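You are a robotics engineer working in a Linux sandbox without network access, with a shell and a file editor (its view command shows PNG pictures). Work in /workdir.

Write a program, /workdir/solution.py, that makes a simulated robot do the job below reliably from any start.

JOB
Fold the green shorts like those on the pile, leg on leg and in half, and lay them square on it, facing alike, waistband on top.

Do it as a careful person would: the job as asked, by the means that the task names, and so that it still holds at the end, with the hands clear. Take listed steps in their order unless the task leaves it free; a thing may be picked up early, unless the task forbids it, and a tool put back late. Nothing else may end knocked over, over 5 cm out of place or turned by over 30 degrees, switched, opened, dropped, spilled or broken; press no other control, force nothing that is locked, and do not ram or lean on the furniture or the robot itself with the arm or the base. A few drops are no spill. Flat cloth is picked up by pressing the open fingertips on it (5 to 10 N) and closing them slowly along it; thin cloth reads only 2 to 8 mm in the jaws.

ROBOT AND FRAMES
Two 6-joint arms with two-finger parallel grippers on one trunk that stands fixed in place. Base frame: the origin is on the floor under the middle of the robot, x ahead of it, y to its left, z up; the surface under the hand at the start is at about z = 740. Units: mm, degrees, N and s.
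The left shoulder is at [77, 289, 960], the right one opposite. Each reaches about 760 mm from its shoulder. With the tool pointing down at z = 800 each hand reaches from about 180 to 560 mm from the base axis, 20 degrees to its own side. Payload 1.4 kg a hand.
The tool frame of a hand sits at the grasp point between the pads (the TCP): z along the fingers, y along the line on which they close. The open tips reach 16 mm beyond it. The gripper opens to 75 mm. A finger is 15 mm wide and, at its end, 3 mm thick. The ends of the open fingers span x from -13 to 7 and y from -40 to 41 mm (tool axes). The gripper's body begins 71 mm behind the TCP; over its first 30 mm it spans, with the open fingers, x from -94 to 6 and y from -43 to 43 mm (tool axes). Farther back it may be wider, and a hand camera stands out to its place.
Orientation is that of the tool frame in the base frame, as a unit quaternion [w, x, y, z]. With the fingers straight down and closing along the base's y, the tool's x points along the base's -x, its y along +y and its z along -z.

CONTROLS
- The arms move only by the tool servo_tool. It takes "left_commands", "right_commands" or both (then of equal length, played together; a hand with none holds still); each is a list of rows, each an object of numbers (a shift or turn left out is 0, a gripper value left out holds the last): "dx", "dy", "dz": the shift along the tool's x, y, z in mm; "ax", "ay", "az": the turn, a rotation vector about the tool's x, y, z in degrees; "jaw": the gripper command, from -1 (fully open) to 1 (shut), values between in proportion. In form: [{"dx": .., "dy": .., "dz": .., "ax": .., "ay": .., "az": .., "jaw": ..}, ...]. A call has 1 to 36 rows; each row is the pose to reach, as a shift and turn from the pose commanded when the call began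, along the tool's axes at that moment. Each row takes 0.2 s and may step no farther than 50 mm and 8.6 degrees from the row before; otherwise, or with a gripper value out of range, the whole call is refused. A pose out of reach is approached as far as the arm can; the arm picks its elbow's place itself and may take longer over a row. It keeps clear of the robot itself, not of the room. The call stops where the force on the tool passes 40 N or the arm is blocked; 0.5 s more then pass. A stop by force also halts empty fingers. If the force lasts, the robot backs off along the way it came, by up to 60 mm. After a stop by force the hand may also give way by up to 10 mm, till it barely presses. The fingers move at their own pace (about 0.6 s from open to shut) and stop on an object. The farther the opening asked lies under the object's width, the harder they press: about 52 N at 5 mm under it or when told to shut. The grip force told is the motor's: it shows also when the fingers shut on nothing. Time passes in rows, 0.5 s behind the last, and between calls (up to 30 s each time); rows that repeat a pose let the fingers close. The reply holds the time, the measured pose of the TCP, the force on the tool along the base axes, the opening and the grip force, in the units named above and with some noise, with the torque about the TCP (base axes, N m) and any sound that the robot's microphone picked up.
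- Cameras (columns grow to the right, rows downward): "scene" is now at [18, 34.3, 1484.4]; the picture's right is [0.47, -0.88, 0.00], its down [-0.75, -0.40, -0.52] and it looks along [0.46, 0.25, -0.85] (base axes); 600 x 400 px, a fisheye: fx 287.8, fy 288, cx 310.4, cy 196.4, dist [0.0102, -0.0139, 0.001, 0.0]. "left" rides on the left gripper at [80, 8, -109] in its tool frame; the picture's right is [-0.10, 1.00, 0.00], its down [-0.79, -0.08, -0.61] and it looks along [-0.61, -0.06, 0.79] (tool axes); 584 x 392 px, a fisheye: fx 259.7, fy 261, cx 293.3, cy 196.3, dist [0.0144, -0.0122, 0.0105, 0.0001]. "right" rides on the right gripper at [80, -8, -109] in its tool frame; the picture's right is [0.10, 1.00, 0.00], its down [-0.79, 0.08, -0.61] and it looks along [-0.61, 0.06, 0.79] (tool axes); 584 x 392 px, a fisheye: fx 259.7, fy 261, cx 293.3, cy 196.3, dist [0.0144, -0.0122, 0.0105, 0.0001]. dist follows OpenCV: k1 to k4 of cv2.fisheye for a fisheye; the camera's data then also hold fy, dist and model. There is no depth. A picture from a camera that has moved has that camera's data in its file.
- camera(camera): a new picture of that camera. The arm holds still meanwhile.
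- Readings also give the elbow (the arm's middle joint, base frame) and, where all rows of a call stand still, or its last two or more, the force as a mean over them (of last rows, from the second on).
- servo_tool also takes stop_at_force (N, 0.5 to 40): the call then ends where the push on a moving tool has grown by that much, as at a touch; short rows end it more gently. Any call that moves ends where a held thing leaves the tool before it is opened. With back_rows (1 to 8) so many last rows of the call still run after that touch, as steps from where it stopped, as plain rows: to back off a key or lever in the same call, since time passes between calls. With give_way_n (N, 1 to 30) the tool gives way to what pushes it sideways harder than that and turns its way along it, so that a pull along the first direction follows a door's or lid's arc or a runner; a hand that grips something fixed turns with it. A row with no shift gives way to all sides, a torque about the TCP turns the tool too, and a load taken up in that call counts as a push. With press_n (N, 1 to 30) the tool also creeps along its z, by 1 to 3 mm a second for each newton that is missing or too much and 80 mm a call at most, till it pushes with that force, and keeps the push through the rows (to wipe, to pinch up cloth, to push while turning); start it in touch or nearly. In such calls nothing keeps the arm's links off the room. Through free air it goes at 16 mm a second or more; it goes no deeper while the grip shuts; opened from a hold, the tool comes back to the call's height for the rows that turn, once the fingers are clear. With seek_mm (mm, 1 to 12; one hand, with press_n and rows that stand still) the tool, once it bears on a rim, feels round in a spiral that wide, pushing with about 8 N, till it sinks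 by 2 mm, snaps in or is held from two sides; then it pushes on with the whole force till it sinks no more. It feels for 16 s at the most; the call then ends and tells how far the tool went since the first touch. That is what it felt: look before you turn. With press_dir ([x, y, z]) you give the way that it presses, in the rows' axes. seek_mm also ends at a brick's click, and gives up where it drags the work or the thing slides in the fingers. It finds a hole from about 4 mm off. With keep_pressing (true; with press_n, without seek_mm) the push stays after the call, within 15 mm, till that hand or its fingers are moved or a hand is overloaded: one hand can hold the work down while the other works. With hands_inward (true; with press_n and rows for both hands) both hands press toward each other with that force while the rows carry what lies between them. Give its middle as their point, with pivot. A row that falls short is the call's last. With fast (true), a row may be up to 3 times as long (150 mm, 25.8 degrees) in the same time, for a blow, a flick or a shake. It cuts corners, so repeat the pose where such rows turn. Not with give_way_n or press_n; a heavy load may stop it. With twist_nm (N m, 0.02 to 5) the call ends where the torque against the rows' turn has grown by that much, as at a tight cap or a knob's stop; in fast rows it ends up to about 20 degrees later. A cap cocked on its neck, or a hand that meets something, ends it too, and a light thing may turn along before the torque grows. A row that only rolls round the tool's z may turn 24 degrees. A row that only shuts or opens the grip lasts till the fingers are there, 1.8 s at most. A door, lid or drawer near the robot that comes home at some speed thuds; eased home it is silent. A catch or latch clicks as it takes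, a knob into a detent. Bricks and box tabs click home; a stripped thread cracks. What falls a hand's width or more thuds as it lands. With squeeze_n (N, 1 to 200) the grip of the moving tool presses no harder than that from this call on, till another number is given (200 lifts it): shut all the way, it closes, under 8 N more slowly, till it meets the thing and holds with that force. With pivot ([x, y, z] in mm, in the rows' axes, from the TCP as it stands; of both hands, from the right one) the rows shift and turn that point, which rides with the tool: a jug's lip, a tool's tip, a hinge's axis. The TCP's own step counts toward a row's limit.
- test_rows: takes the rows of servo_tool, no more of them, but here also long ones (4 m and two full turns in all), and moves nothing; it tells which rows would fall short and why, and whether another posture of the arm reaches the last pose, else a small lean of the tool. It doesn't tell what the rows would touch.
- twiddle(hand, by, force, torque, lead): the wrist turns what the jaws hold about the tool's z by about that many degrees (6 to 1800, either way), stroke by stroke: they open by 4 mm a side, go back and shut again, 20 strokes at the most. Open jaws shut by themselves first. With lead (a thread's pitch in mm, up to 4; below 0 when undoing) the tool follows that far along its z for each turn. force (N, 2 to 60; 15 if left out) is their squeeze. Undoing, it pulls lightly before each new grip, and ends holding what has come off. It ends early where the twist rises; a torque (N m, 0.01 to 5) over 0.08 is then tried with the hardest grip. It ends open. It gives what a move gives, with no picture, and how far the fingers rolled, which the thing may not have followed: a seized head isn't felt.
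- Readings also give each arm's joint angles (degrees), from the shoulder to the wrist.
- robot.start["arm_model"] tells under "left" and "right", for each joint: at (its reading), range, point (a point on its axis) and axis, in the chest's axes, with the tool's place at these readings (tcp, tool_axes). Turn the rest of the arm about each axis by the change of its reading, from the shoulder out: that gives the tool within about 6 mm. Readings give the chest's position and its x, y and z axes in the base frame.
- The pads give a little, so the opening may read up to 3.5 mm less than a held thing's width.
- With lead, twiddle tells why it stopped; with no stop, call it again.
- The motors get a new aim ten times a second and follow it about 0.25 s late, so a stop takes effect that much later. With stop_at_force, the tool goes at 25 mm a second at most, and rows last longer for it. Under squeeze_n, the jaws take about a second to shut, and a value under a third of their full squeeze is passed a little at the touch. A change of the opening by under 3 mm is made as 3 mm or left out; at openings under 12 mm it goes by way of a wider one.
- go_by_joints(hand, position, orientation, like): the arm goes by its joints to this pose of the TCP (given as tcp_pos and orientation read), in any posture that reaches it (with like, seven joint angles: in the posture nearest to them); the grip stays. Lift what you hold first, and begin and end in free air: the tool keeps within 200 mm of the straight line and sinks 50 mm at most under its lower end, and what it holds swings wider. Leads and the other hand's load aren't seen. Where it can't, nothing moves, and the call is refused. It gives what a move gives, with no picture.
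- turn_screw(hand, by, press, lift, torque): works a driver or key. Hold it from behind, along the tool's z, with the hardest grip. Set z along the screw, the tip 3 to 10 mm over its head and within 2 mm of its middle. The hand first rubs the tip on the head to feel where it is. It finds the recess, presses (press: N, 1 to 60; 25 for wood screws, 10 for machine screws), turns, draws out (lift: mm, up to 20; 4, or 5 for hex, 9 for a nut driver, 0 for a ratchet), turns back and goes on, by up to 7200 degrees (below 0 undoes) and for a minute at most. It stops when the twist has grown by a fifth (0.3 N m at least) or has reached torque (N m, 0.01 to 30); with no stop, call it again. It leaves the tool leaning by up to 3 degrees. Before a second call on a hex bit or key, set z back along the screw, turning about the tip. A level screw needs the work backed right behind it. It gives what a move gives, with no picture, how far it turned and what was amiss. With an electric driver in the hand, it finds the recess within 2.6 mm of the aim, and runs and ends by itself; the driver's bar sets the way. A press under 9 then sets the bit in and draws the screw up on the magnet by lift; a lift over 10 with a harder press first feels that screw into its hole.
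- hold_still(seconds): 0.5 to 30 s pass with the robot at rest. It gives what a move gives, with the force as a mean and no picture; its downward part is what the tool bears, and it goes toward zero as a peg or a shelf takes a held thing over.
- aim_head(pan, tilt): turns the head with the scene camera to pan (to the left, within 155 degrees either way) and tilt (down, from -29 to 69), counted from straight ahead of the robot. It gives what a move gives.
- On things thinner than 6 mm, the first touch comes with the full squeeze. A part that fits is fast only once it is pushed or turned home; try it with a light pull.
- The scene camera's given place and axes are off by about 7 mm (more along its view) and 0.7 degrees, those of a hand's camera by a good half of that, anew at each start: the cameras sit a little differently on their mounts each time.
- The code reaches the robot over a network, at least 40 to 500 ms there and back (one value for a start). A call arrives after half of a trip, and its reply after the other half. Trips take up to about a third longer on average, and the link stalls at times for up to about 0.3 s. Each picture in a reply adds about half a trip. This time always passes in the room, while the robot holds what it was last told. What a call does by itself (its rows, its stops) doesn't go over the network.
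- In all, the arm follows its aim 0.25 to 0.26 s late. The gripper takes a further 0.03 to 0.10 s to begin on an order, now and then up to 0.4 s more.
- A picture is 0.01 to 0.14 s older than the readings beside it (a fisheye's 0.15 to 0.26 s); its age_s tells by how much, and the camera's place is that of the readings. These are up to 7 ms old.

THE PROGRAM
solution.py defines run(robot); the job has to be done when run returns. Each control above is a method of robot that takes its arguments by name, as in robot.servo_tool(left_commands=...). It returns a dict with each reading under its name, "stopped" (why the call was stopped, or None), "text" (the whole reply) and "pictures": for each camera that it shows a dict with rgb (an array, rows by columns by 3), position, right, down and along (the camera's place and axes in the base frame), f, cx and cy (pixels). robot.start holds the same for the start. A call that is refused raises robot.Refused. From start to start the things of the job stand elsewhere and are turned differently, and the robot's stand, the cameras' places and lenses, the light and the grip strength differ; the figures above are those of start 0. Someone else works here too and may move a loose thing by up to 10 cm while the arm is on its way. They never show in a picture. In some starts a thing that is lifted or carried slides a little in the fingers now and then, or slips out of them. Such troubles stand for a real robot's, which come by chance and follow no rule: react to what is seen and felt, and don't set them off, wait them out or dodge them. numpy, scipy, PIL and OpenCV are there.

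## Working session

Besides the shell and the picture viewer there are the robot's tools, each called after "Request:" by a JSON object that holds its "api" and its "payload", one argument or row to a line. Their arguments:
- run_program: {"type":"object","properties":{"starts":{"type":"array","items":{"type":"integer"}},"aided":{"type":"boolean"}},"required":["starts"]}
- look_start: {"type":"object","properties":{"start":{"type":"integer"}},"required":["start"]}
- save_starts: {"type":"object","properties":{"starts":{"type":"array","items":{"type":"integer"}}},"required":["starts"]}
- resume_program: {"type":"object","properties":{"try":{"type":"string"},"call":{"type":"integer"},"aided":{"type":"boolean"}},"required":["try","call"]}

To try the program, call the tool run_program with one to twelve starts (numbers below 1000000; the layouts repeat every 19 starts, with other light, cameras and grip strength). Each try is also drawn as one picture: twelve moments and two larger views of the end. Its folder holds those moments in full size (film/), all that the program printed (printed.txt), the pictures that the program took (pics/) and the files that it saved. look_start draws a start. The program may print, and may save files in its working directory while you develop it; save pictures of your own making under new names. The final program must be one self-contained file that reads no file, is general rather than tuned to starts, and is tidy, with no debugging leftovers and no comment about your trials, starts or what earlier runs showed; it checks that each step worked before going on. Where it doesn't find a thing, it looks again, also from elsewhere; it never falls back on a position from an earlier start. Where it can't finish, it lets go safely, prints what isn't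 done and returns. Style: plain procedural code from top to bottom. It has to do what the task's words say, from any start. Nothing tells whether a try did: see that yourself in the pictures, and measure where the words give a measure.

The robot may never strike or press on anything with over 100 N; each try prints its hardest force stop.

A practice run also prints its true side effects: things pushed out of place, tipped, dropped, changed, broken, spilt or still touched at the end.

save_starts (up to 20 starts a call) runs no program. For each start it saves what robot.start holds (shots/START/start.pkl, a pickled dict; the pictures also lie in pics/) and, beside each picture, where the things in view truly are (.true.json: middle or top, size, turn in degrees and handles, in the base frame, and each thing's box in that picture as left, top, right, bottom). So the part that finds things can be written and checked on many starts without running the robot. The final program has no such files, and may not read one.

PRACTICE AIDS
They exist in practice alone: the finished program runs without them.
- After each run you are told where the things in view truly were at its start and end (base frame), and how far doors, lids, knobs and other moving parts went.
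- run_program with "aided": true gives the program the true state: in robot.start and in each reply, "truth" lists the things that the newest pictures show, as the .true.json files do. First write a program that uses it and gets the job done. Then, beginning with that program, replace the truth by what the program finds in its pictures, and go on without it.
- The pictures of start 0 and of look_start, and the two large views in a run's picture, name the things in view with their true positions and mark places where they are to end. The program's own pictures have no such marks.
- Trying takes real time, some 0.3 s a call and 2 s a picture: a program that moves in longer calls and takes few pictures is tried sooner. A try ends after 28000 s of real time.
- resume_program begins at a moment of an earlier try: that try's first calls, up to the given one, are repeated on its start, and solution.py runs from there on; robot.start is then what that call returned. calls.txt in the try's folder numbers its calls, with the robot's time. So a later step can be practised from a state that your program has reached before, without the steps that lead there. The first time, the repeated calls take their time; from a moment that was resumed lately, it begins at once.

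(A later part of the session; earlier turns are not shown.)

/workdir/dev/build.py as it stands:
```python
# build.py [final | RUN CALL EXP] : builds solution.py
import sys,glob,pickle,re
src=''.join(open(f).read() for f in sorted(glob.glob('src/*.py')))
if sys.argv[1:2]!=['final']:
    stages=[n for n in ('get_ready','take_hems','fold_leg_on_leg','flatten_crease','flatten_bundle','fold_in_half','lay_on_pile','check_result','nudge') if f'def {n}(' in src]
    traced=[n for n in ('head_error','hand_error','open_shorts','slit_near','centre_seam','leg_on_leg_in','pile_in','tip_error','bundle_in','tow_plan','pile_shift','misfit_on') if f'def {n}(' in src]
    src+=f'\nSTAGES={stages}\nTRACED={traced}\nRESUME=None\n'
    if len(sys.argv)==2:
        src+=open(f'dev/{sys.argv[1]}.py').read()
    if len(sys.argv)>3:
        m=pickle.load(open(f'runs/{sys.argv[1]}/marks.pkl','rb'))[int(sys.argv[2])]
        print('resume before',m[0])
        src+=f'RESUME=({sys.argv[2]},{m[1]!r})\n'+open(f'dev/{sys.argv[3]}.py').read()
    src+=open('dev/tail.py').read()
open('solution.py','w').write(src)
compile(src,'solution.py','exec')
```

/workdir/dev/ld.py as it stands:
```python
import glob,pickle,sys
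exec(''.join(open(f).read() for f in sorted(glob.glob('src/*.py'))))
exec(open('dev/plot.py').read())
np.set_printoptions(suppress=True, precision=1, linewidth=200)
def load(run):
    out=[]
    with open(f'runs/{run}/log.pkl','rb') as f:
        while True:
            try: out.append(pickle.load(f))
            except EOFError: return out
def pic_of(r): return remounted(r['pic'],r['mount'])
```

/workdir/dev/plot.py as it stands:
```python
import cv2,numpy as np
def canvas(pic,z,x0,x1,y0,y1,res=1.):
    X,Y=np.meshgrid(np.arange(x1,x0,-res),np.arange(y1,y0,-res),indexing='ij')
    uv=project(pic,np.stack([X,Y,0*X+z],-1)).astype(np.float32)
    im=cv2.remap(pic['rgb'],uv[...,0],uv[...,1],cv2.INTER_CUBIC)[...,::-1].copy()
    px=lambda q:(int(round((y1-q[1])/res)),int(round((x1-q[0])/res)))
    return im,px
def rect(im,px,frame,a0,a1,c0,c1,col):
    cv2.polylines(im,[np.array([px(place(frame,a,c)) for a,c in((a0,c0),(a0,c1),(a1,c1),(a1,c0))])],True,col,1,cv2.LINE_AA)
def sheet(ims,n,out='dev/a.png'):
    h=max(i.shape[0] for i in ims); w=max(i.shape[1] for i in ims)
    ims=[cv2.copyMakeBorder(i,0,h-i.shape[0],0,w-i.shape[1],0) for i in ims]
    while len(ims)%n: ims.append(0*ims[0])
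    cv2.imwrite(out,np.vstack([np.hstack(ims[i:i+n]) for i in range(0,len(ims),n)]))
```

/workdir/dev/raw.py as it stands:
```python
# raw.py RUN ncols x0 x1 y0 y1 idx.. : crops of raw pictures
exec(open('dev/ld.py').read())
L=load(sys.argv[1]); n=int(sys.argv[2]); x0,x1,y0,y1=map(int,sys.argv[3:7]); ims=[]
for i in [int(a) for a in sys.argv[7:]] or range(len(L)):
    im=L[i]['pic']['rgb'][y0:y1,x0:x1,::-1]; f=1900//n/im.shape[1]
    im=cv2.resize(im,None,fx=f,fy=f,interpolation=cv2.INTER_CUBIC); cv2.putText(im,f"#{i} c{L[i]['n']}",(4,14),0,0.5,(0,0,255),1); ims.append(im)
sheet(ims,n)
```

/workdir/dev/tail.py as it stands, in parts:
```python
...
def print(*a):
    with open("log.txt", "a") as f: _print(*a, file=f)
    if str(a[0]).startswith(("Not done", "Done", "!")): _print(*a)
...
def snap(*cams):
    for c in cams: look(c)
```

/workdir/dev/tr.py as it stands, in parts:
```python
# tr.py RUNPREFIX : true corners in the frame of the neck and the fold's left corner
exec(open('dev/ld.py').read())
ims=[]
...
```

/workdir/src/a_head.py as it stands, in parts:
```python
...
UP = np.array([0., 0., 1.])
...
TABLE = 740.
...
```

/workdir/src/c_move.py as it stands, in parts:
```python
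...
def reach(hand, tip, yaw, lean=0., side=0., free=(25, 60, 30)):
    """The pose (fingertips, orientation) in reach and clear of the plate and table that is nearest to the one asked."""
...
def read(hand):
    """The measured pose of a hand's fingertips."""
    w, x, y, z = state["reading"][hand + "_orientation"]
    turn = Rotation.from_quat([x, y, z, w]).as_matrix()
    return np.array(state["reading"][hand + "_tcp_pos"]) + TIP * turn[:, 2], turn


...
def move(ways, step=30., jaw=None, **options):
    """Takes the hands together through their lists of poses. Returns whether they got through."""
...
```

View /workdir/dev/a.png

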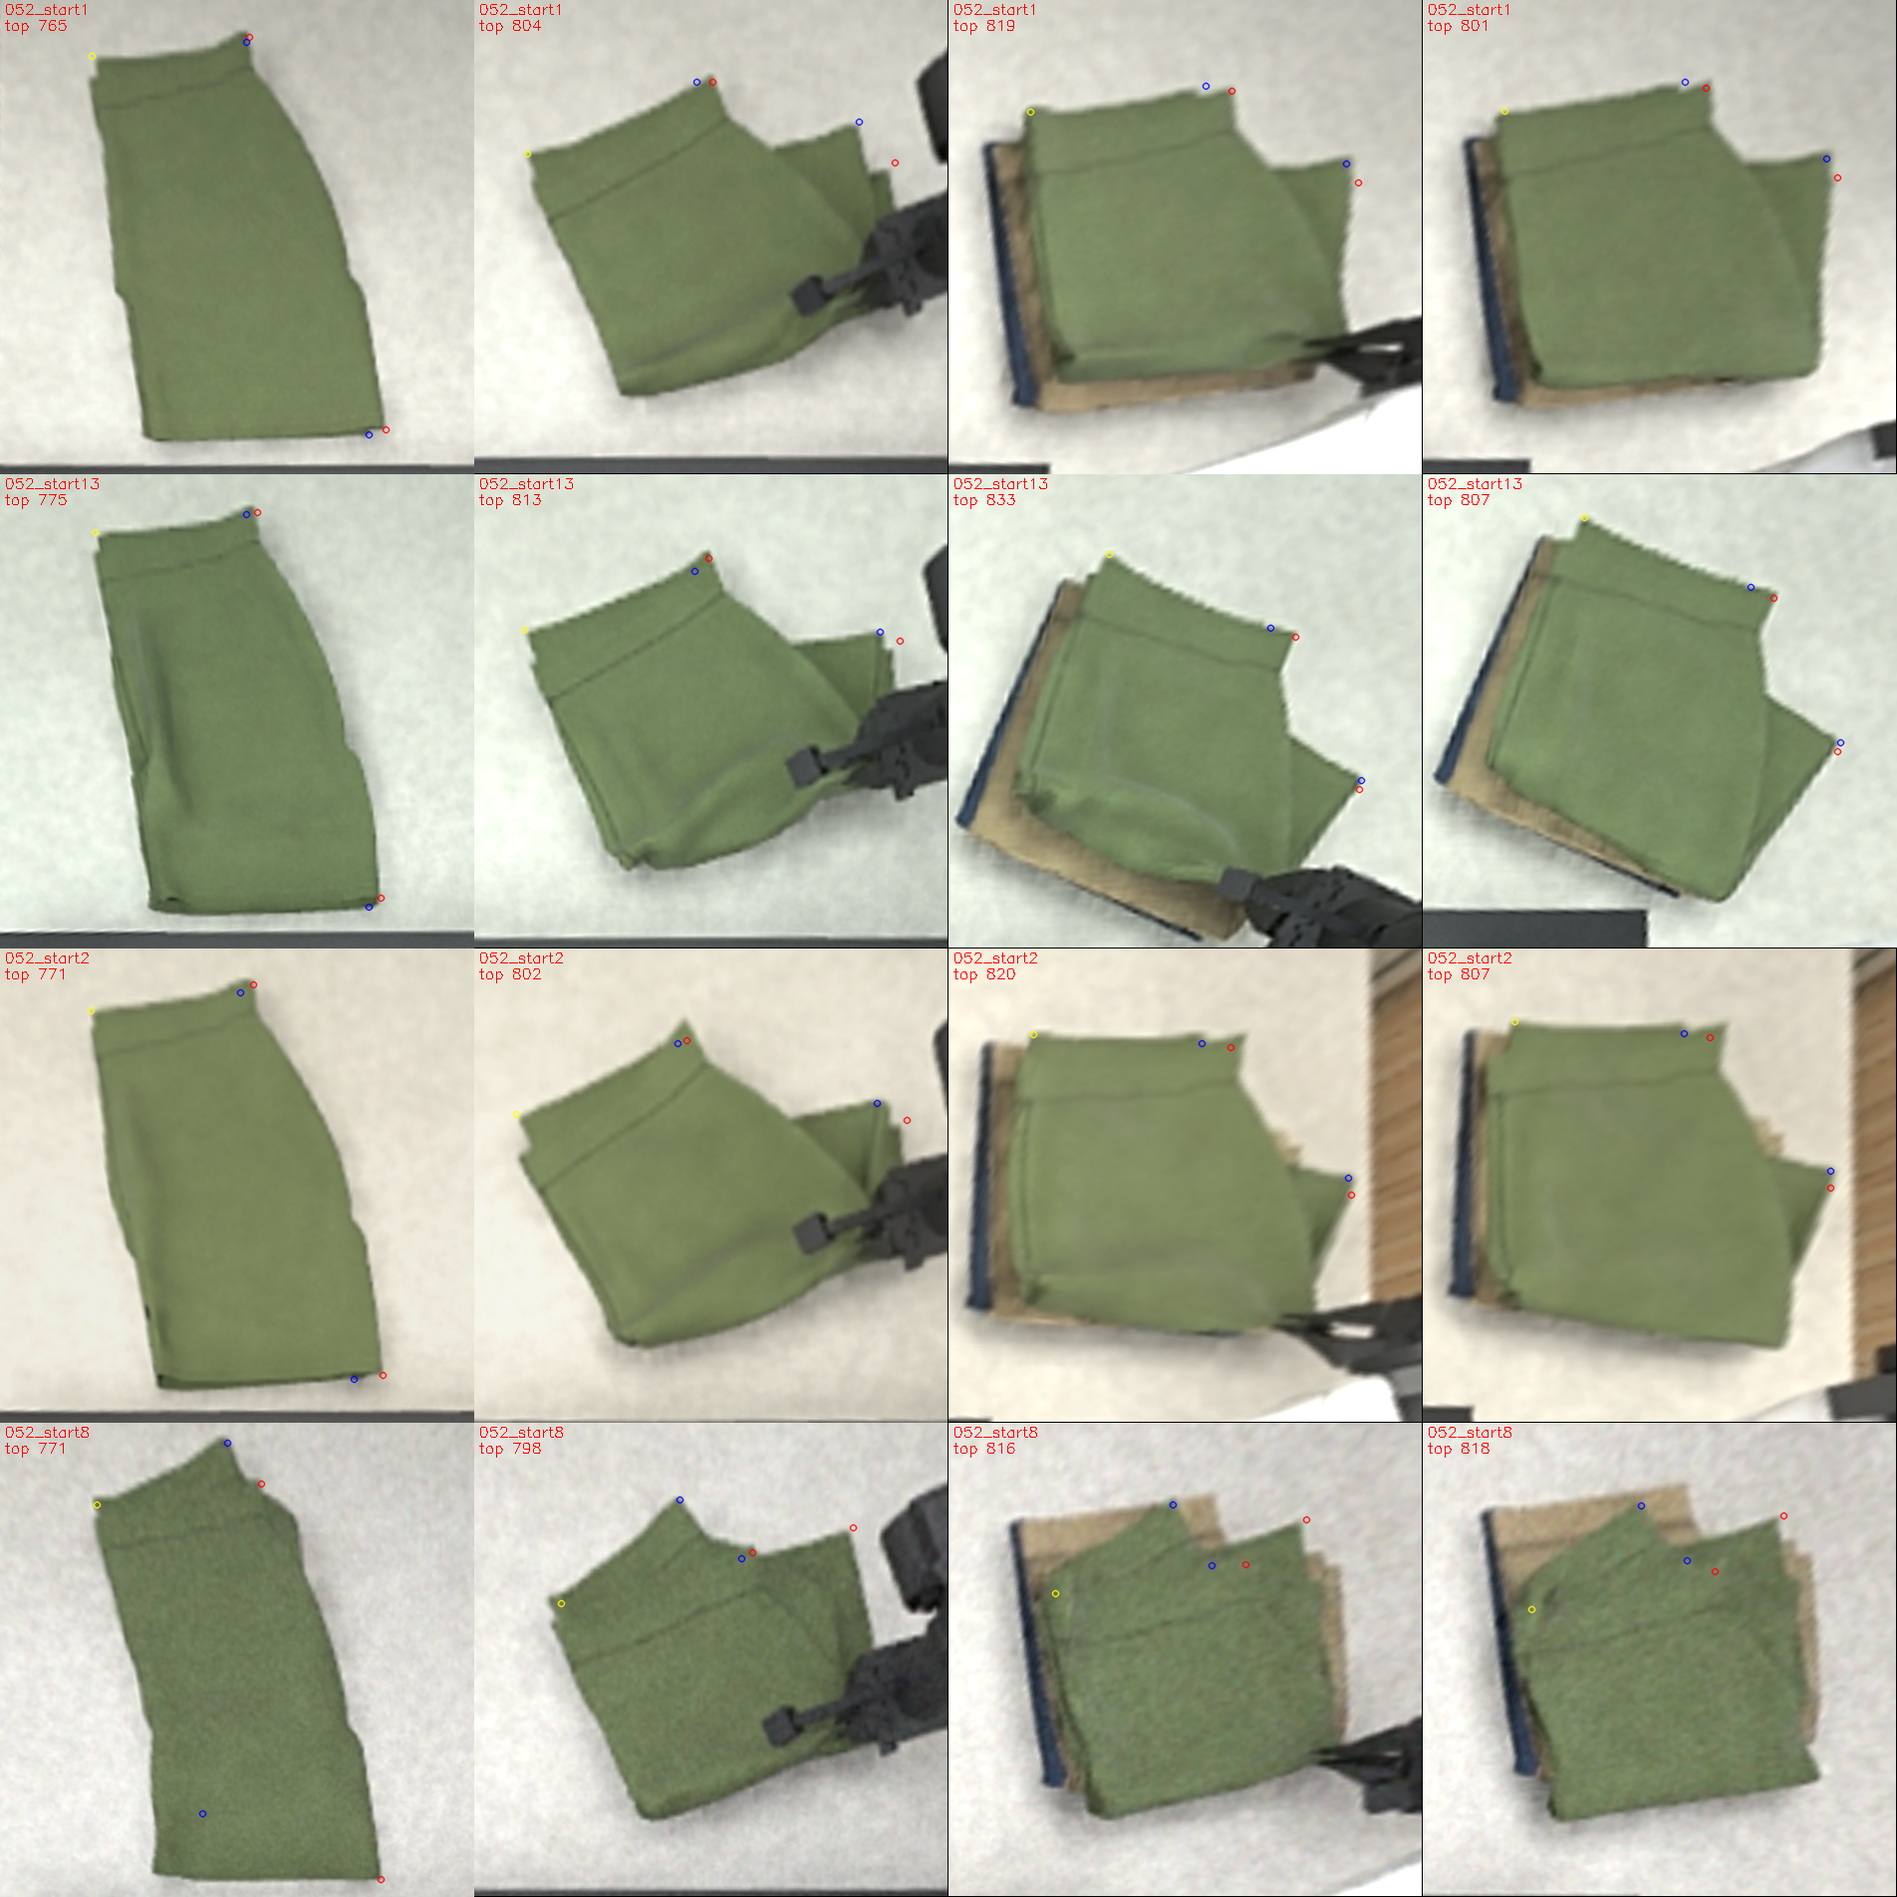

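View /workdir/dev/b.png

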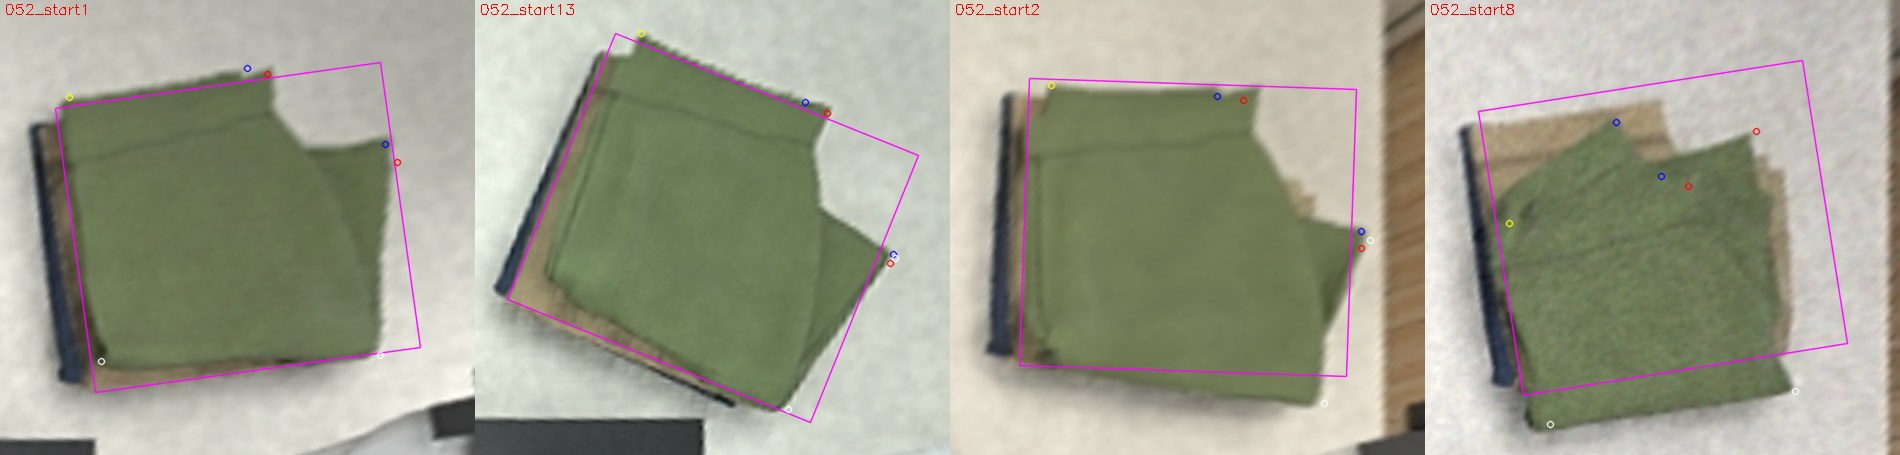

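```bash
cd /workdir && cut -c1-220 runs/052_start8/log.txt | sed -n '/take_hems/,/fold_in_half/p'; for s in 1 2 13; do echo == $s;  cut -c1-220 runs/052_start$s/log.txt | sed -n '/flatten_crease/,/=== lay_on/p' | grep -E "tip_error|leg_on|servo" | head -12; done
```

```text
===== take_hems after call 4
   5 servo t=14.3 [6s] R [345 142 815] [-4 10  1] F=[-2 -2 -1] M=-0.06 w=75.2 g=0  
   6 look#2 right
      hand_error [-2.8, 1.6, 1.4, -0.0, -0.1, -0.1]
   7 look#3 right
      slit_near [2.0, 23.2, 61.1]
   8 servo t=16.5 [2s] R [339 139 754] [-4  9 -1] F=[3 4 0] M=0.04 w=75.2 g=0  
   9 servo t=18.4 [8s] R [335 136 747] [-3  8 -1] F=[-2 -3 11] M=-0.36 w=74.8 g=0  
  10 servo t=19.5 [4s] R [336 136 746] [-4  8  1] F=[ 1  2 13] M=-0.38 w=74.8 g=0  
  11 servo t=20.5 [7s] R [336 136 747] [-4  9  4] F=[ 2  4 13] M=0.53 w=74.8 g=0  
  12 servo t=21.5 [6s] R [335 136 745] [-4  8  3] F=[-2 -1 10] M=0.37 w=74.8 g=0  
  13 servo t=22.6 [7s] R [334 137 746] [-3  8  1] F=[-2 -2 10] M=-0.30 w=74.8 g=0  
  14 look#4 right
        TRUTH green shorts {'centre': [532, 133, 742], 'top_z': 757, 'own_corners': [[308, 461, 745], [281, -174, 744], [765, -76, 745], [781, 318, 750]], 'neck': [774, 123, 742]}
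      slit_near [5.4, 20.1, 61.0]
  15 servo t=24.3 [8s] R [335 132 758] [-3  8  1] F=[-1 -1 -1] M=-0.02 w=75.2 g=0  
  16 servo t=25.6 [1s] R [342 162 766] [-4 10  3] F=[-2 -4  0] M=-0.06 w=75.2 g=0  
  17 servo t=27.5 [10s] R [339 159 748] [-4  9  2] F=[-2 -3 10] M=-0.38 w=74.8 g=0  
  18 servo t=28.7 [8s] R [339 158 748] [-4  9  5] F=[ 2  4 13] M=0.53 w=74.8 g=0  
  19 servo t=29.7 [7s] R [339 158 747] [-4  9  4] F=[-2 -3 10] M=-0.19 w=74.8 g=0  
  20 servo t=30.8 [7s] R [339 158 747] [-4  9  4] F=[-2 -3 10] M=-0.18 w=74.8 g=0  
  21 look#5 right
        TRUTH green shorts {'centre': [532, 133, 742], 'top_z': 757, 'own_corners': [[308, 461, 744], [281, -174, 744], [765, -76, 745], [781, 318, 750]], 'neck': [774, 123, 742]}
      slit_near [2.3, -1.8, 58.0]
  22 servo t=37.1 [49s] R [341 159 747] [-4  9  4] F=[-1 -2 10] M=0.07 w=20.4 g=1  
  23 servo t=38.5 [14s] R [340 158 768] [-4  9  4] F=[ 0  0 -1] M=-0.03 w=20.0 g=0  
  24 servo t=40.2 [2s] R [337 151 760] [-4  9  4] F=[ 1  3 -1] M=0.02 w=75.2 g=0  
  25 servo t=42.1 [8s] R [337 149 747] [-4  9  4] F=[ 0  1 10] M=-0.21 w=74.8 g=0  
  26 servo t=43.2 [9s] R [337 149 748] [-4  9  5] F=[ 2  3 13] M=0.52 w=74.8 g=0  
  27 servo t=44.3 [8s] R [336 149 747] [-4  8  4] F=[-2 -2 10] M=0.14 w=74.8 g=0  
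  28 look#6 right
        TRUTH green shorts {'centre': [527, 134, 742], 'top_z': 757, 'own_corners': [[292, 433, 744], [266, -141, 744], [756, -76, 745], [773, 319, 750]], 'neck': [773, 123, 742]}
      slit_near [2.2, 7.1, 6.1]
  29 servo t=47.6 [28s] R [340 146 747] [-4  9  3] F=[ 0 -1 11] M=0.07 w=4.0 g=53  
  30 servo t=48.9 [11s] R [342 149 751] [-4 10  4] F=[0 1 0] M=0.07 w=4.0 g=53  
  31 servo t=51.2 [22s] R [263 152 775] [ -5 -14  34] F=[ 2  2 -1] M=0.08 w=3.6 g=53  
  32 servo t=57.0 [40s] L [644 130 799] [-4 29  0] F=[-5  2 -1] M=0.01 w=75.2 g=0  
  33 look#7 left
        TRUTH green shorts {'centre': [473, 146, 745], 'top_z': 782, 'own_corners': [[271, 413, 742], [176, -81, 742], [669, -66, 746], [744, 303, 748]], 'neck': [705, 123, 742]}
      hand_error [1.9, -4.0, -11.1, 0.1, 0.0, 0.0]
  34 look#8 left
      centre_seam -2.0
  35 servo t=59.2 [9s] L [649 125 776] [-4 31 -1] F=[-7  2 -1] M=0.04 w=50.0 g=0  
  36 servo t=61.5 [17s] L [640 126 748] [-4 28  0] F=[-3  2 16] M=0.36 w=49.6 g=0  
  37 servo t=62.5 [8s] L [640 127 748] [-4 28 -2] F=[ 1  0 14] M=-0.03 w=50.0 g=0  
  38 servo t=64.9 [19s] L [642 126 748] [-4 29 -2] F=[ 0  0 14] M=-0.03 w=4.0 g=53  
  39 servo t=66.6 [11s] L [642 125 753] [-4 30 -2] F=[1 0 3] M=0.02 w=4.0 g=53  
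  40 servo t=70.1 [28s] L [613  19 969] [ 6 49 -3] F=[ 2 -2 -1] M=0.06 w=4.0 g=52 | R [ 268  -56 1025] [11 -3 25] F=[ 2  1 -2] M=-0.05 w=3.6 g=52  
  41 servo t=75.7 [44s] L [612 300 767] [ 10  29 -30] F=[-4 -3  0] M=-0.05 w=4.0 g=53 | R [258 240 772] [  5 -10  25] F=[-3 -5  1] M=0.04 w=3.6 g=53  
  42 servo t=77.0 [10s] L [614 300 768] [ 10  29 -30] F=[-3  0  1] M=0.00 w=36.0 g=0 | R [258 241 772] [ 5 -9 25] F=[-1 -2  0] M=0.01 w=35.6 g=0  
  43 servo t=79.2 [11s] L [608 336 835] [  9  29 -11] F=[-2  0 -2] M=0.03 w=36.0 g=0 | R [250 263 838] [ 8  6 24] F=[ 0  0 -1] M=-0.03 w=35.6 g=0  
  44 servo t=86.5 [8s] L [ 95 596 996] [75  0 -1] F=[0 0 0] M=0.02 w=74.8 g=0 | R [  94 -592  997] [-75   0   0] F=[ 0 -1  0] M=0.00 w=74.8 g=0  
  45 look#9 scene
        TRUTH green shorts {'centre': [473, 162, 748], 'top_z': 771, 'own_corners': [[298, 199, 741], [221, -12, 742], [689, 127, 751], [737, 168, 749]], 'neck': [668, 322, 761]}
      leg_on_leg_in {'frame': [[672.2, 337.1, 0.0], 16.5], 'length': 519.5, 'width': 227.9}
===== flatten_crease after call 45
  46 servo t=91.6 [5s] L [662 321 823] [17 29 -1] F=[-7  0  0] M=0.05 w=16.0 g=0  
  47 servo t=99.6 [46s] L [555 296 762] [16  4  1] F=[-2  1  1] M=-0.01 w=16.0 g=0  
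  48 servo t=106.6 [43s] L [408 252 779] [16 -1  1] F=[ 0  0 -1] M=0.02 w=16.0 g=0  
  49 servo t=110.7 [5s] L [ 90 591 992] [75 -1  0] F=[ 1 -1 -2] M=-0.01 w=75.2 g=0  
  50 look#10 scene
        TRUTH green shorts {'centre': [472, 162, 748], 'top_z': 771, 'own_corners': [[298, 199, 741], [220, -12, 742], [688, 130, 753], [736, 169, 749]], 'neck': [663, 324, 758]}
      leg_on_leg_in {'frame': [[673.1, 338.2, 0.0], 16.0], 'length': 519.6, 'width': 232.7}
  51 look#11 scene
      pile_in {'frame': [[449.9, -526.6, 0.0], 9.5], 'length': 271.1, 'width': 302.0}
===== fold_in_half after call 51
== 1
  50 servo t=91.0 [5s] L [645 308 818] [ 5 26  0] F=[-6  0  0] M=-0.01 w=16.2 g=0  
  51 servo t=98.9 [53s] L [535 301 751] [5 0 1] F=[-3  1  0] M=-0.01 w=16.2 g=0  
  52 servo t=105.7 [47s] L [387 288 780] [ 5 -1  1] F=[ 0  0 -1] M=-0.01 w=16.2 g=0  
  53 servo t=109.6 [6s] L [ 90 591 993] [75 -1  0] F=[0 0 0] M=0.01 w=74.6 g=0  
      leg_on_leg_in {'frame': [[664.4, 322.8, 0.0], 5.5], 'length': 469.2, 'width': 300.8}
  56 servo t=115.5 [6s] L [434 276 857] [-84  18   0] F=[-2  0  0] M=-0.02 w=74.6 g=0  
  57 servo t=116.9 [1s] L [435 276 829] [-84  18   1] F=[0 0 1] M=0.05 w=69.6 g=0  
      tip_error [8.3, -0.4, 2.8, 0.6, 0.2, -1.1]
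  59 servo t=122.8 [8s] R [420  56 858] [-78 -33   1] F=[2 1 0] M=0.01 w=75.0 g=0  
  60 servo t=123.6 [1s] R [421  57 832] [-78 -33   1] F=[0 0 1] M=0.01 w=70.0 g=0  
      tip_error [-2.8, -2.4, -7.0, -3.8, -0.2, 2.3]
  62 servo t=125.1 [2s] L [428 278 777] [-85  18   1] F=[0 2 1] M=0.04 w=69.6 g=0 | R [419  62 774] [-78 -33   0] F=[-2 -1  1] M=0.00 w=70.0 g=0  
== 2
  38 servo t=76.6 [5s] L [644 317 817] [ 7 23  0] F=[-3  1  0] M=0.02 w=15.5 g=0  
  39 servo t=84.6 [46s] L [513 304 782] [ 7 -1  1] F=[ 5  1 -1] M=-0.01 w=15.5 g=0  
  40 servo t=91.2 [37s] L [386 284 779] [7 0 0] F=[ 0  0 -1] M=0.04 w=15.5 g=0  
  41 servo t=95.3 [6s] L [ 90 587 993] [75 -1  0] F=[ 0 -2 -2] M=-0.01 w=74.9 g=0  
      leg_on_leg_in {'frame': [[657.8, 328.9, 0.0], 7.0], 'length': 467.7, 'width': 293.7}
  44 servo t=101.8 [6s] L [430 272 858] [-82  18   0] F=[-2  0  1] M=-0.01 w=74.9 g=0  
  45 servo t=102.9 [2s] L [432 272 830] [-83  18   0] F=[2 0 1] M=0.08 w=69.8 g=0  
      tip_error [2.9, -7.3, 0.7, 1.2, 2.0, 0.6]
  47 servo t=109.0 [6s] R [416  53 863] [-76 -20   1] F=[2 0 1] M=-0.01 w=75.0 g=0  
  48 servo t=110.4 [3s] R [416  53 831] [-77 -20   1] F=[1 0 1] M=0.03 w=70.0 g=0  
      tip_error [5.5, -14.1, -5.0, 0.6, 4.5, -3.2]
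  50 servo t=112.3 [2s] L [428 280 775] [-83  18   1] F=[1 0 2] M=0.05 w=69.8 g=0 | R [408  69 777] [-77 -21   0] F=[-1  0  0] M=0.00 w=70.0 g=0  
== 13
  36 servo t=69.0 [5s] L [630 314 820] [ 9 21 -1] F=[-6  0 -1] M=0.02 w=16.0 g=0  
  37 servo t=76.8 [48s] L [501 299 784] [ 9 -1  1] F=[ 4  0 -1] M=-0.04 w=16.0 g=0  
  38 servo t=83.2 [34s] L [375 274 780] [ 9 -1  0] F=[0 1 0] M=0.03 w=16.0 g=0  
  39 servo t=87.1 [6s] L [ 88 593 993] [75 -1  0] F=[ 1 -1  0] M=-0.04 w=74.7 g=0  
      leg_on_leg_in {'frame': [[648.9, 328.9, 0.0], 9.0], 'length': 477.6, 'width': 276.0}
  42 servo t=93.1 [6s] L [425 266 858] [-81  18   0] F=[0 0 0] M=0.05 w=74.7 g=0  
  43 servo t=93.9 [2s] L [430 265 833] [-81  18   0] F=[1 0 1] M=0.06 w=69.7 g=0  
      tip_error [-0.7, -9.6, 9.1, 3.1, 1.8, -0.1]
  45 servo t=99.9 [6s] R [413  60 857] [-75 -18   0] F=[-1  0  0] M=0.07 w=75.0 g=0  
  46 servo t=101.2 [2s] R [418  65 833] [-75 -18   1] F=[ 0 -1  1] M=-0.04 w=69.9 g=0  
      tip_error [5.5, -4.8, 6.2, 2.0, 3.9, -2.7]
  48 servo t=102.8 [2s] L [432 276 778] [-81  18   1] F=[-1  0  3] M=0.02 w=69.7 g=0 | R [408  73 776] [-75 -18   1] F=[-2 -2  1] M=-0.01 w=69.9 g=0  
```

View /workdir/runs/052_start8/film.png

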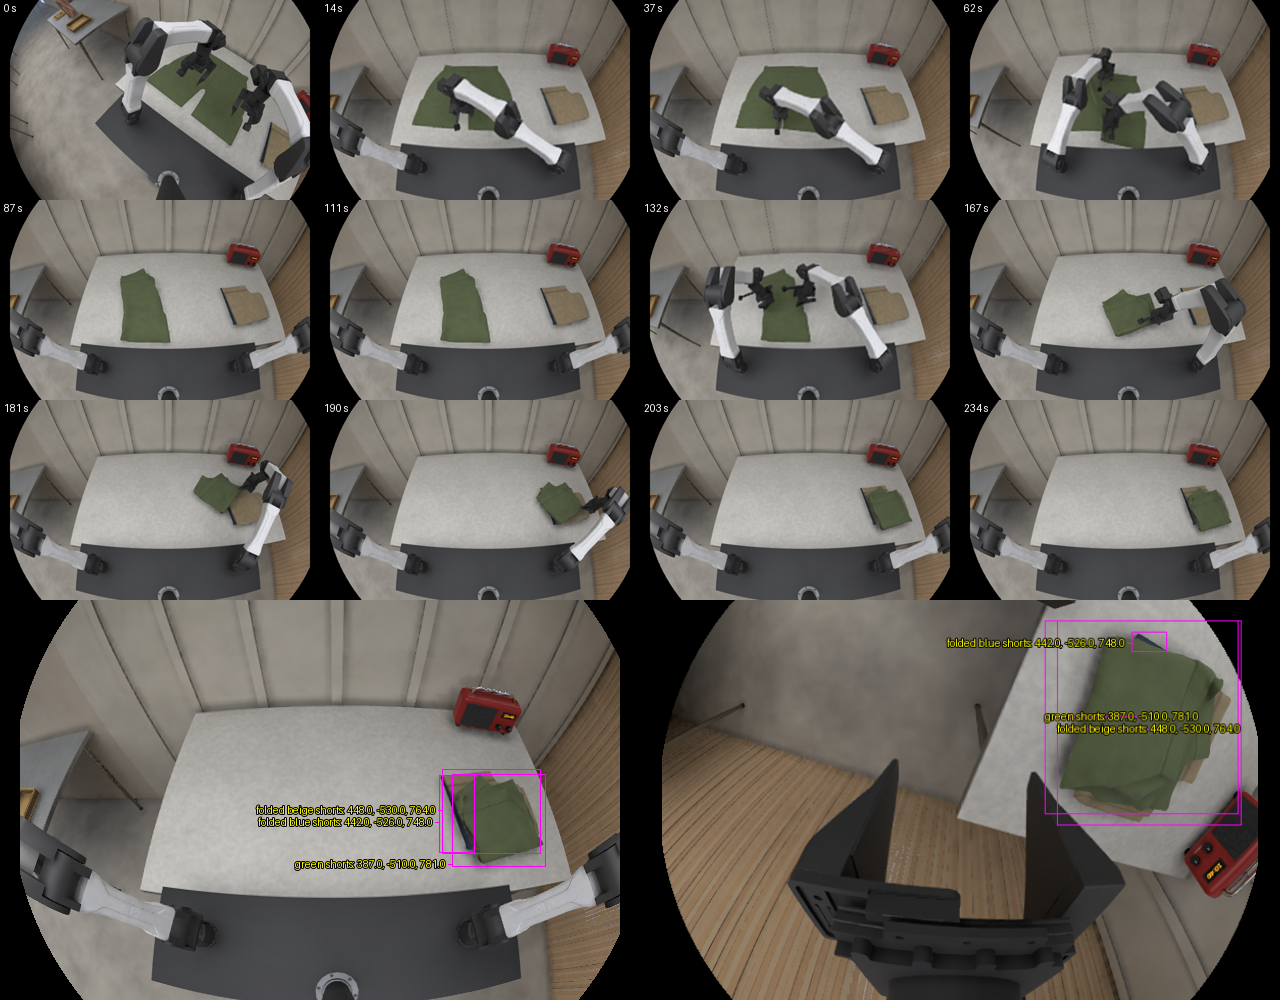

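```bash
cd /workdir && cat > dev/hw.py <<'E'
import glob,re,sys
for d in sorted(glob.glob('runs/0[2-9]*')):
    try: t=open(d+'/log.txt').read()
    except: continue
    if '===== take_hems' not in t: continue
    t=t[t.rindex('===== take_hems'):].split('\n')
    k=[i for i,l in enumerate(t) if re.search(r'R \[.* w=([0-9]\.\d) g=[1-9]\d',l)]
    if not k: continue
    sl=[l.strip() for l in t[:k[0]] if 'slit_near' in l][-1:]
    ws=[re.search(r'R (\[[^\]]*\]).* w=([\d.]+) g=(\d+)',t[i]).groups() for i in k[:5]]
    before=[re.search(r'R (\[[^\]]*\])',l).group(1) for l in t[:k[0]] if ' R [' in l][-1]
    print(d[5:],sl,before,ws[0][0],[(w,g) for _,w,g in ws])
E
python3 dev/hw.py; python3 dev/raw.py 052_start8 3 100 484 0 392 6 7 8; cp dev/a.png dev/b.png; python3 dev/raw.py 043_start8 3 100 484 0 392 6 7 8;  python3 -c "
import cv2,numpy as np
a=cv2.imread('dev/a.png'); b=cv2.imread('dev/b.png'); w=min(a.shape[1],b.shape[1])
cv2.imwrite('dev/a.png',np.vstack([b[:,:w],a[:,:w]]))"
```

```text
043_start1 ['slit_near [-3.0, -1.1, 3.5]'] [328  54 743] [330  55 743] [('4.1', '16'), ('4.1', '16'), ('4.1', '16'), ('4.1', '16'), ('4.1', '16')]
043_start13 ['slit_near [4.3, 0.7, 2.0]'] [266 134 744] [266 134 745] [('5.3', '48'), ('5.3', '48'), ('5.1', '46'), ('5.1', '47'), ('5.1', '47')]
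043_start2 ['slit_near [2.7, -2.0, 4.2]'] [271  -3 744] [272  -3 744] [('3.4', '56'), ('3.4', '56'), ('3.4', '57'), ('3.4', '56'), ('3.4', '56')]
043_start8 ['slit_near [-2.9, -0.5, 3.8]'] [344 158 747] [346 160 747] [('3.6', '43'), ('3.6', '43'), ('3.6', '43'), ('3.6', '42'), ('3.6', '44')]
052_start1 ['slit_near [-3.4, 5.8, 2.8]'] [420  59 751] [428  65 753] [('8.9', '32'), ('8.8', '32'), ('7.8', '27'), ('7.6', '27'), ('7.5', '25')]
052_start13 ['slit_near [-1.4, 4.9, 3.9]'] [274 127 744] [275 128 745] [('5.7', '53'), ('5.5', '51'), ('5.3', '50'), ('5.3', '50'), ('5.1', '49')]
052_start2 ['slit_near [2.8, 4.1, 4.2]'] [273 -11 743] [273 -12 744] [('3.3', '56'), ('3.3', '56'), ('3.3', '56'), ('3.3', '56'), ('3.3', '56')]
052_start8 ['slit_near [2.2, 7.1, 6.1]'] [336 149 747] [340 146 747] [('4.0', '53'), ('4.0', '53'), ('3.6', '53'), ('3.6', '52'), ('3.6', '53')]
```

View /workdir/dev/a.png

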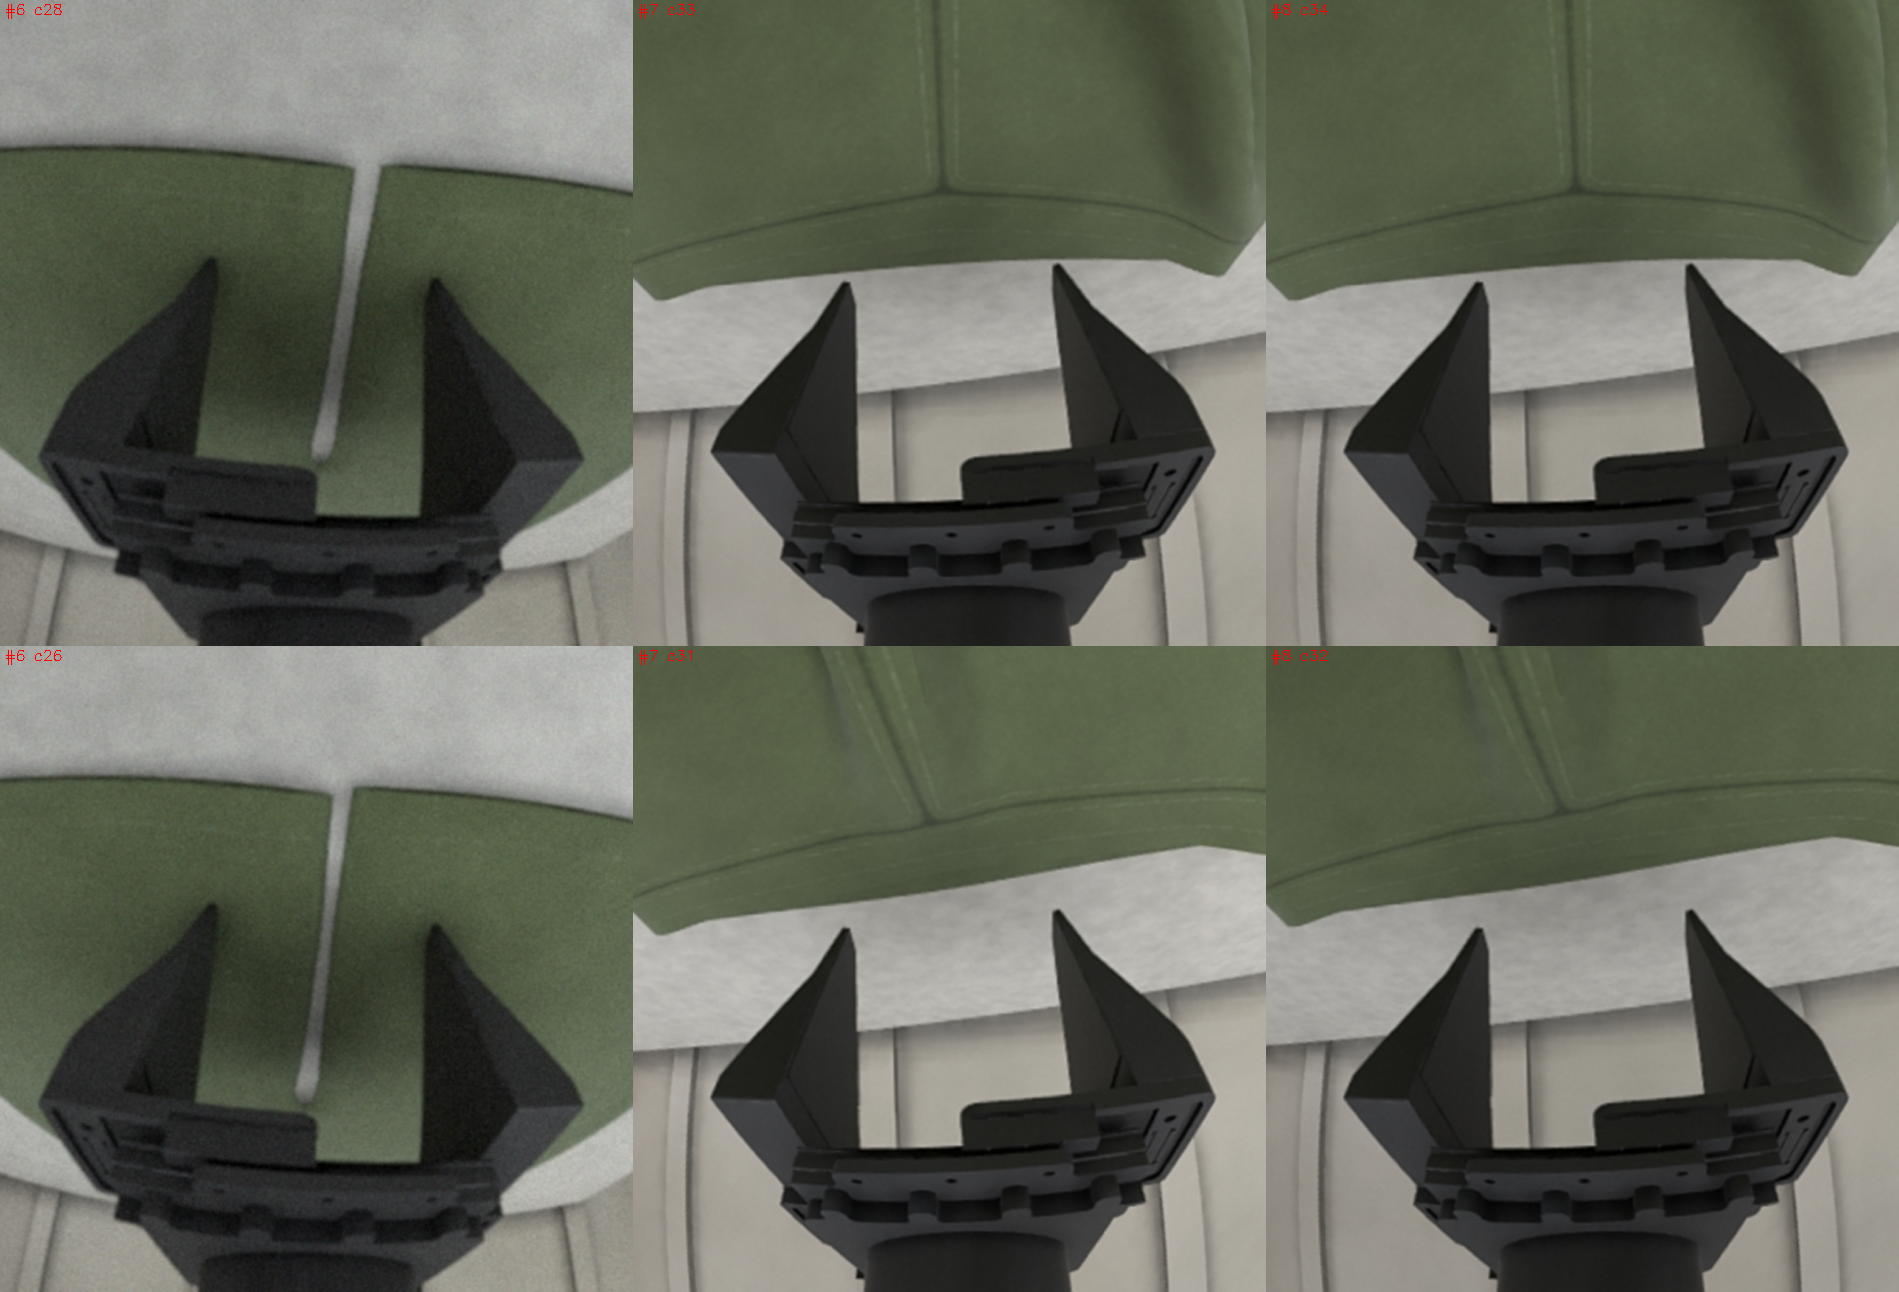

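```bash
cd /workdir && cut -c1-200 runs/052_start1/log.txt | sed -n '/take_hems/,/flatten_crease/p' | grep -v TRUTH | tail -32; cat > dev/x7.py <<'E'
def resumed(*a):
    snap("right","scene")
    start=read("right")[0]*[1,1,0]
    move({"right":[reach("right",start+(TABLE+45)*UP,-4,-5,10)]},step=25)
    snap("right","scene")
    move({"right":[reach("right",start+(TABLE+45)*UP+[-80,6,0],-4,-5,38)]},step=25)
    snap("right","scene")
    move({"right":[reach("right",start+(TABLE+85)*UP+[-80,6,0],-4,-5,38)]},step=25)
    snap("right","scene")
E
grep -n -A3 "look#6" runs/043_start8/log.txt | cut -c1-150; sed -n '/look#6/,/look#7/p' runs/043_start8/log.txt | cut -c1-150;  python3 dev/build.py 052_start8 30 x7
```

```text
  24 look#6 right
      slit_near [-10.9, -0.1, 57.0]
  25 servo t=37.6 [23s] R [339  52 743] [2 0 3] F=[ 1 -1 10] M=0.07 w=19.5 g=2  
  26 servo t=38.6 [9s] R [335  49 761] [ 2 -1  3] F=[-1  0 -2] M=0.01 w=19.2 g=0  
  27 servo t=39.7 [1s] R [327  50 763] [ 2 -1  4] F=[0 0 0] M=0.02 w=75.0 g=0  
  28 servo t=41.1 [6s] R [328  46 743] [2 0 3] F=[ 0  1 11] M=0.07 w=75.0 g=0  
  29 look#7 right
      slit_near [-3.4, 5.8, 2.8]
  30 servo t=47.0 [48s] R [328  49 743] [2 0 4] F=[ 0  2 10] M=0.04 w=4.7 g=9  
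  31 servo t=48.0 [12s] R [328  49 745] [2 0 4] F=[ 0 -2  3] M=0.04 w=4.5 g=8  
  32 servo t=49.9 [19s] R [257  49 778] [  2 -12  37] F=[ 4  2 -1] M=0.08 w=4.5 g=8  
  33 servo t=55.4 [50s] L [634  65 810] [ 2 33 -1] F=[-5  2  0] M=0.02 w=74.6 g=0  
  34 look#8 left
      hand_error None
  35 look#9 left
      centre_seam -9.5
  36 servo t=56.9 [10s] L [631  54 765] [ 1 35  0] F=[ 2 -2 -1] M=0.00 w=49.6 g=0  
  37 servo t=58.9 [18s] L [624  55 742] [ 1 32  1] F=[-7  4 12] M=0.26 w=49.5 g=0  
  38 servo t=59.8 [7s] L [626  56 743] [ 1 33  0] F=[-2 -1 13] M=-0.02 w=49.5 g=0  
  39 servo t=61.0 [11s] L [623  56 755] [ 1 33 -1] F=[ 4 -2 -1] M=-0.03 w=49.6 g=0  
  40 servo t=62.0 [12s] L [630  51 766] [ 1 35 -2] F=[0 0 0] M=-0.03 w=49.6 g=0  
  41 servo t=64.0 [17s] L [623  53 742] [ 0 32  0] F=[-7  3 13] M=-0.05 w=49.6 g=0  
  42 servo t=66.5 [22s] L [626  51 742] [ 0 33 -1] F=[-5  2 12] M=0.04 w=3.6 g=50  
  43 servo t=67.7 [11s] L [627  50 746] [ 1 34 -1] F=[-6  2  6] M=-0.00 w=3.5 g=50  
  44 servo t=70.7 [25s] L [616  23 964] [ 6 49 -2] F=[-1  0 -1] M=0.03 w=3.5 g=50 | R [ 275  -56 1025] [12 -4 24] F=[-1  0 -5] M=-0.02 w=4.5 g=8  
  45 servo t=76.1 [40s] L [613 301 766] [ 10  29 -30] F=[-4 -2  0] M=-0.03 w=3.4 g=50 | R [263 240 771] [ 8 -5 25] F=[-4 -6  0] M=0.03 w=4.5 g=8  
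  46 servo t=77.2 [9s] L [613 302 766] [ 10  29 -30] F=[-2 -1  0] M=-0.01 w=36.4 g=0 | R [264 241 771] [ 8 -5 25] F=[ 0 -1  0] M=0.03 w=36.5 g=0  
  47 servo t=79.3 [11s] L [609 340 840] [  9  29 -10] F=[ 4  0 -1] M=0.03 w=36.4 g=0 | R [259 262 837] [ 9  8 24] F=[ 0  1 -1] M=0.00 w=36.5 g=0  
  48 servo t=86.3 [8s] L [ 92 592 995] [75  0 -1] F=[0 1 0] M=0.01 w=75.0 g=0 | R [  92 -595  997] [-75   0   0] F=[ 1 -3  1] M=-0.01 w=75.0 g=0  
  49 look#10 scene
      leg_on_leg_in {'frame': [[664.5, 320.1, 0.0], 5.5], 'length': 469.1, 'width': 298.1}
===== flatten_crease after call 49
39:  26 look#6 right
40-        TRUTH green shorts {'centre': [527, 134, 742], 'top_z': 757, 'own_corners': [[291, 432, 744], [265, -139, 744], [756, -76, 745], [773, 319,
41-      slit_near [-2.9, -0.5, 3.8]
42-  27 servo t=43.5 [24s] R [346 160 747] [-4  9  4] F=[ 0  1 12] M=0.07 w=3.6 g=43  
  26 look#6 right
        TRUTH green shorts {'centre': [527, 134, 742], 'top_z': 757, 'own_corners': [[291, 432, 744], [265, -139, 744], [756, -76, 745], [773, 319, 75
      slit_near [-2.9, -0.5, 3.8]
  27 servo t=43.5 [24s] R [346 160 747] [-4  9  4] F=[ 0  1 12] M=0.07 w=3.6 g=43  
  28 servo t=44.7 [9s] R [347 160 750] [-4  9  5] F=[-1 -1  4] M=0.07 w=3.6 g=43  
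  29 servo t=46.8 [15s] R [264 161 773] [ -5 -14  34] F=[ 2  2 -1] M=0.06 w=3.6 g=43  
  30 servo t=52.2 [38s] L [647 129 811] [-4 31 -1] F=[-4  1  0] M=0.06 w=75.2 g=0  
  31 look#7 left
resume before take_hems
```

Request:
{"api": "resume_program", "payload": {
  "try": "052_start8",
  "call": 30,
  "aided": true
}}

```text
start 8: the program ran to its end; ended at 57 s after 11 calls; force stops 0; side effects: porch shorts is still touched; picture: runs/053_start8/film.png
truly, at the start (base frame, mm): green shorts middle [532.0, 133.0, 743.0], its own corners (two of the hem, then the upper outer ends) [[308.0, 460.0, 746.0], [281.0, -173.0, 746.0], [765.0, -75.0, 747.0], [781.0, 317.0, 751.0]], the middle of its top edge [774.0, 123.0, 742.0], 100% lying open
truly, at the end (base frame, mm): green shorts middle [475.0, 148.0, 747.0], its own corners (two of the hem, then the upper outer ends) [[274.0, 406.0, 742.0], [168.0, -60.0, 742.0], [662.0, -70.0, 747.0], [750.0, 302.0, 749.0]], the middle of its top edge [706.0, 121.0, 742.0], 88% lying open
```

```bash
cd /workdir && python3 dev/build.py 043_start8 28 x7
```

```text
resume before take_hems
```

Request:
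{"api": "resume_program", "payload": {
  "try": "043_start8",
  "call": 28,
  "aided": true
}}

```text
start 8: the program ran to its end; ended at 53 s after 11 calls; force stops 0; side effects: porch shorts is still touched; picture: runs/054_start8/film.png
truly, at the start (base frame, mm): green shorts middle [532.0, 133.0, 743.0], its own corners (two of the hem, then the upper outer ends) [[308.0, 460.0, 746.0], [281.0, -173.0, 746.0], [765.0, -75.0, 747.0], [781.0, 317.0, 751.0]], the middle of its top edge [774.0, 123.0, 742.0], 100% lying open
truly, at the end (base frame, mm): green shorts middle [443.0, 140.0, 750.0], its own corners (two of the hem, then the upper outer ends) [[191.0, 383.0, 744.0], [166.0, -69.0, 743.0], [660.0, -70.0, 745.0], [681.0, 320.0, 750.0]], the middle of its top edge [698.0, 126.0, 742.0], 89% lying open
```

```bash
cd /workdir && cat > dev/pair.py <<'E'
exec(open('dev/ld.py').read())
ims=[]
for run in sys.argv[1].split(','):
    L=load(run)
    for cam in ('right','scene'):
        for r in L:
            if r['cam']==cam:
                im=r['pic']['rgb'][:,:,::-1]
                im=im[0:340,92:492] if cam=='right' else im[105:300,150:380]
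                im=cv2.resize(im,(475,404),interpolation=cv2.INTER_CUBIC); cv2.putText(im,f"{run} c{r['n']} w={r['reading']['right_width']}",(4,14),0,0.5,(0,0,255),1); ims.append(im)
sheet(ims,4)
E
python3 dev/pair.py 053_start8,054_start8
```

```text
(no output)
```

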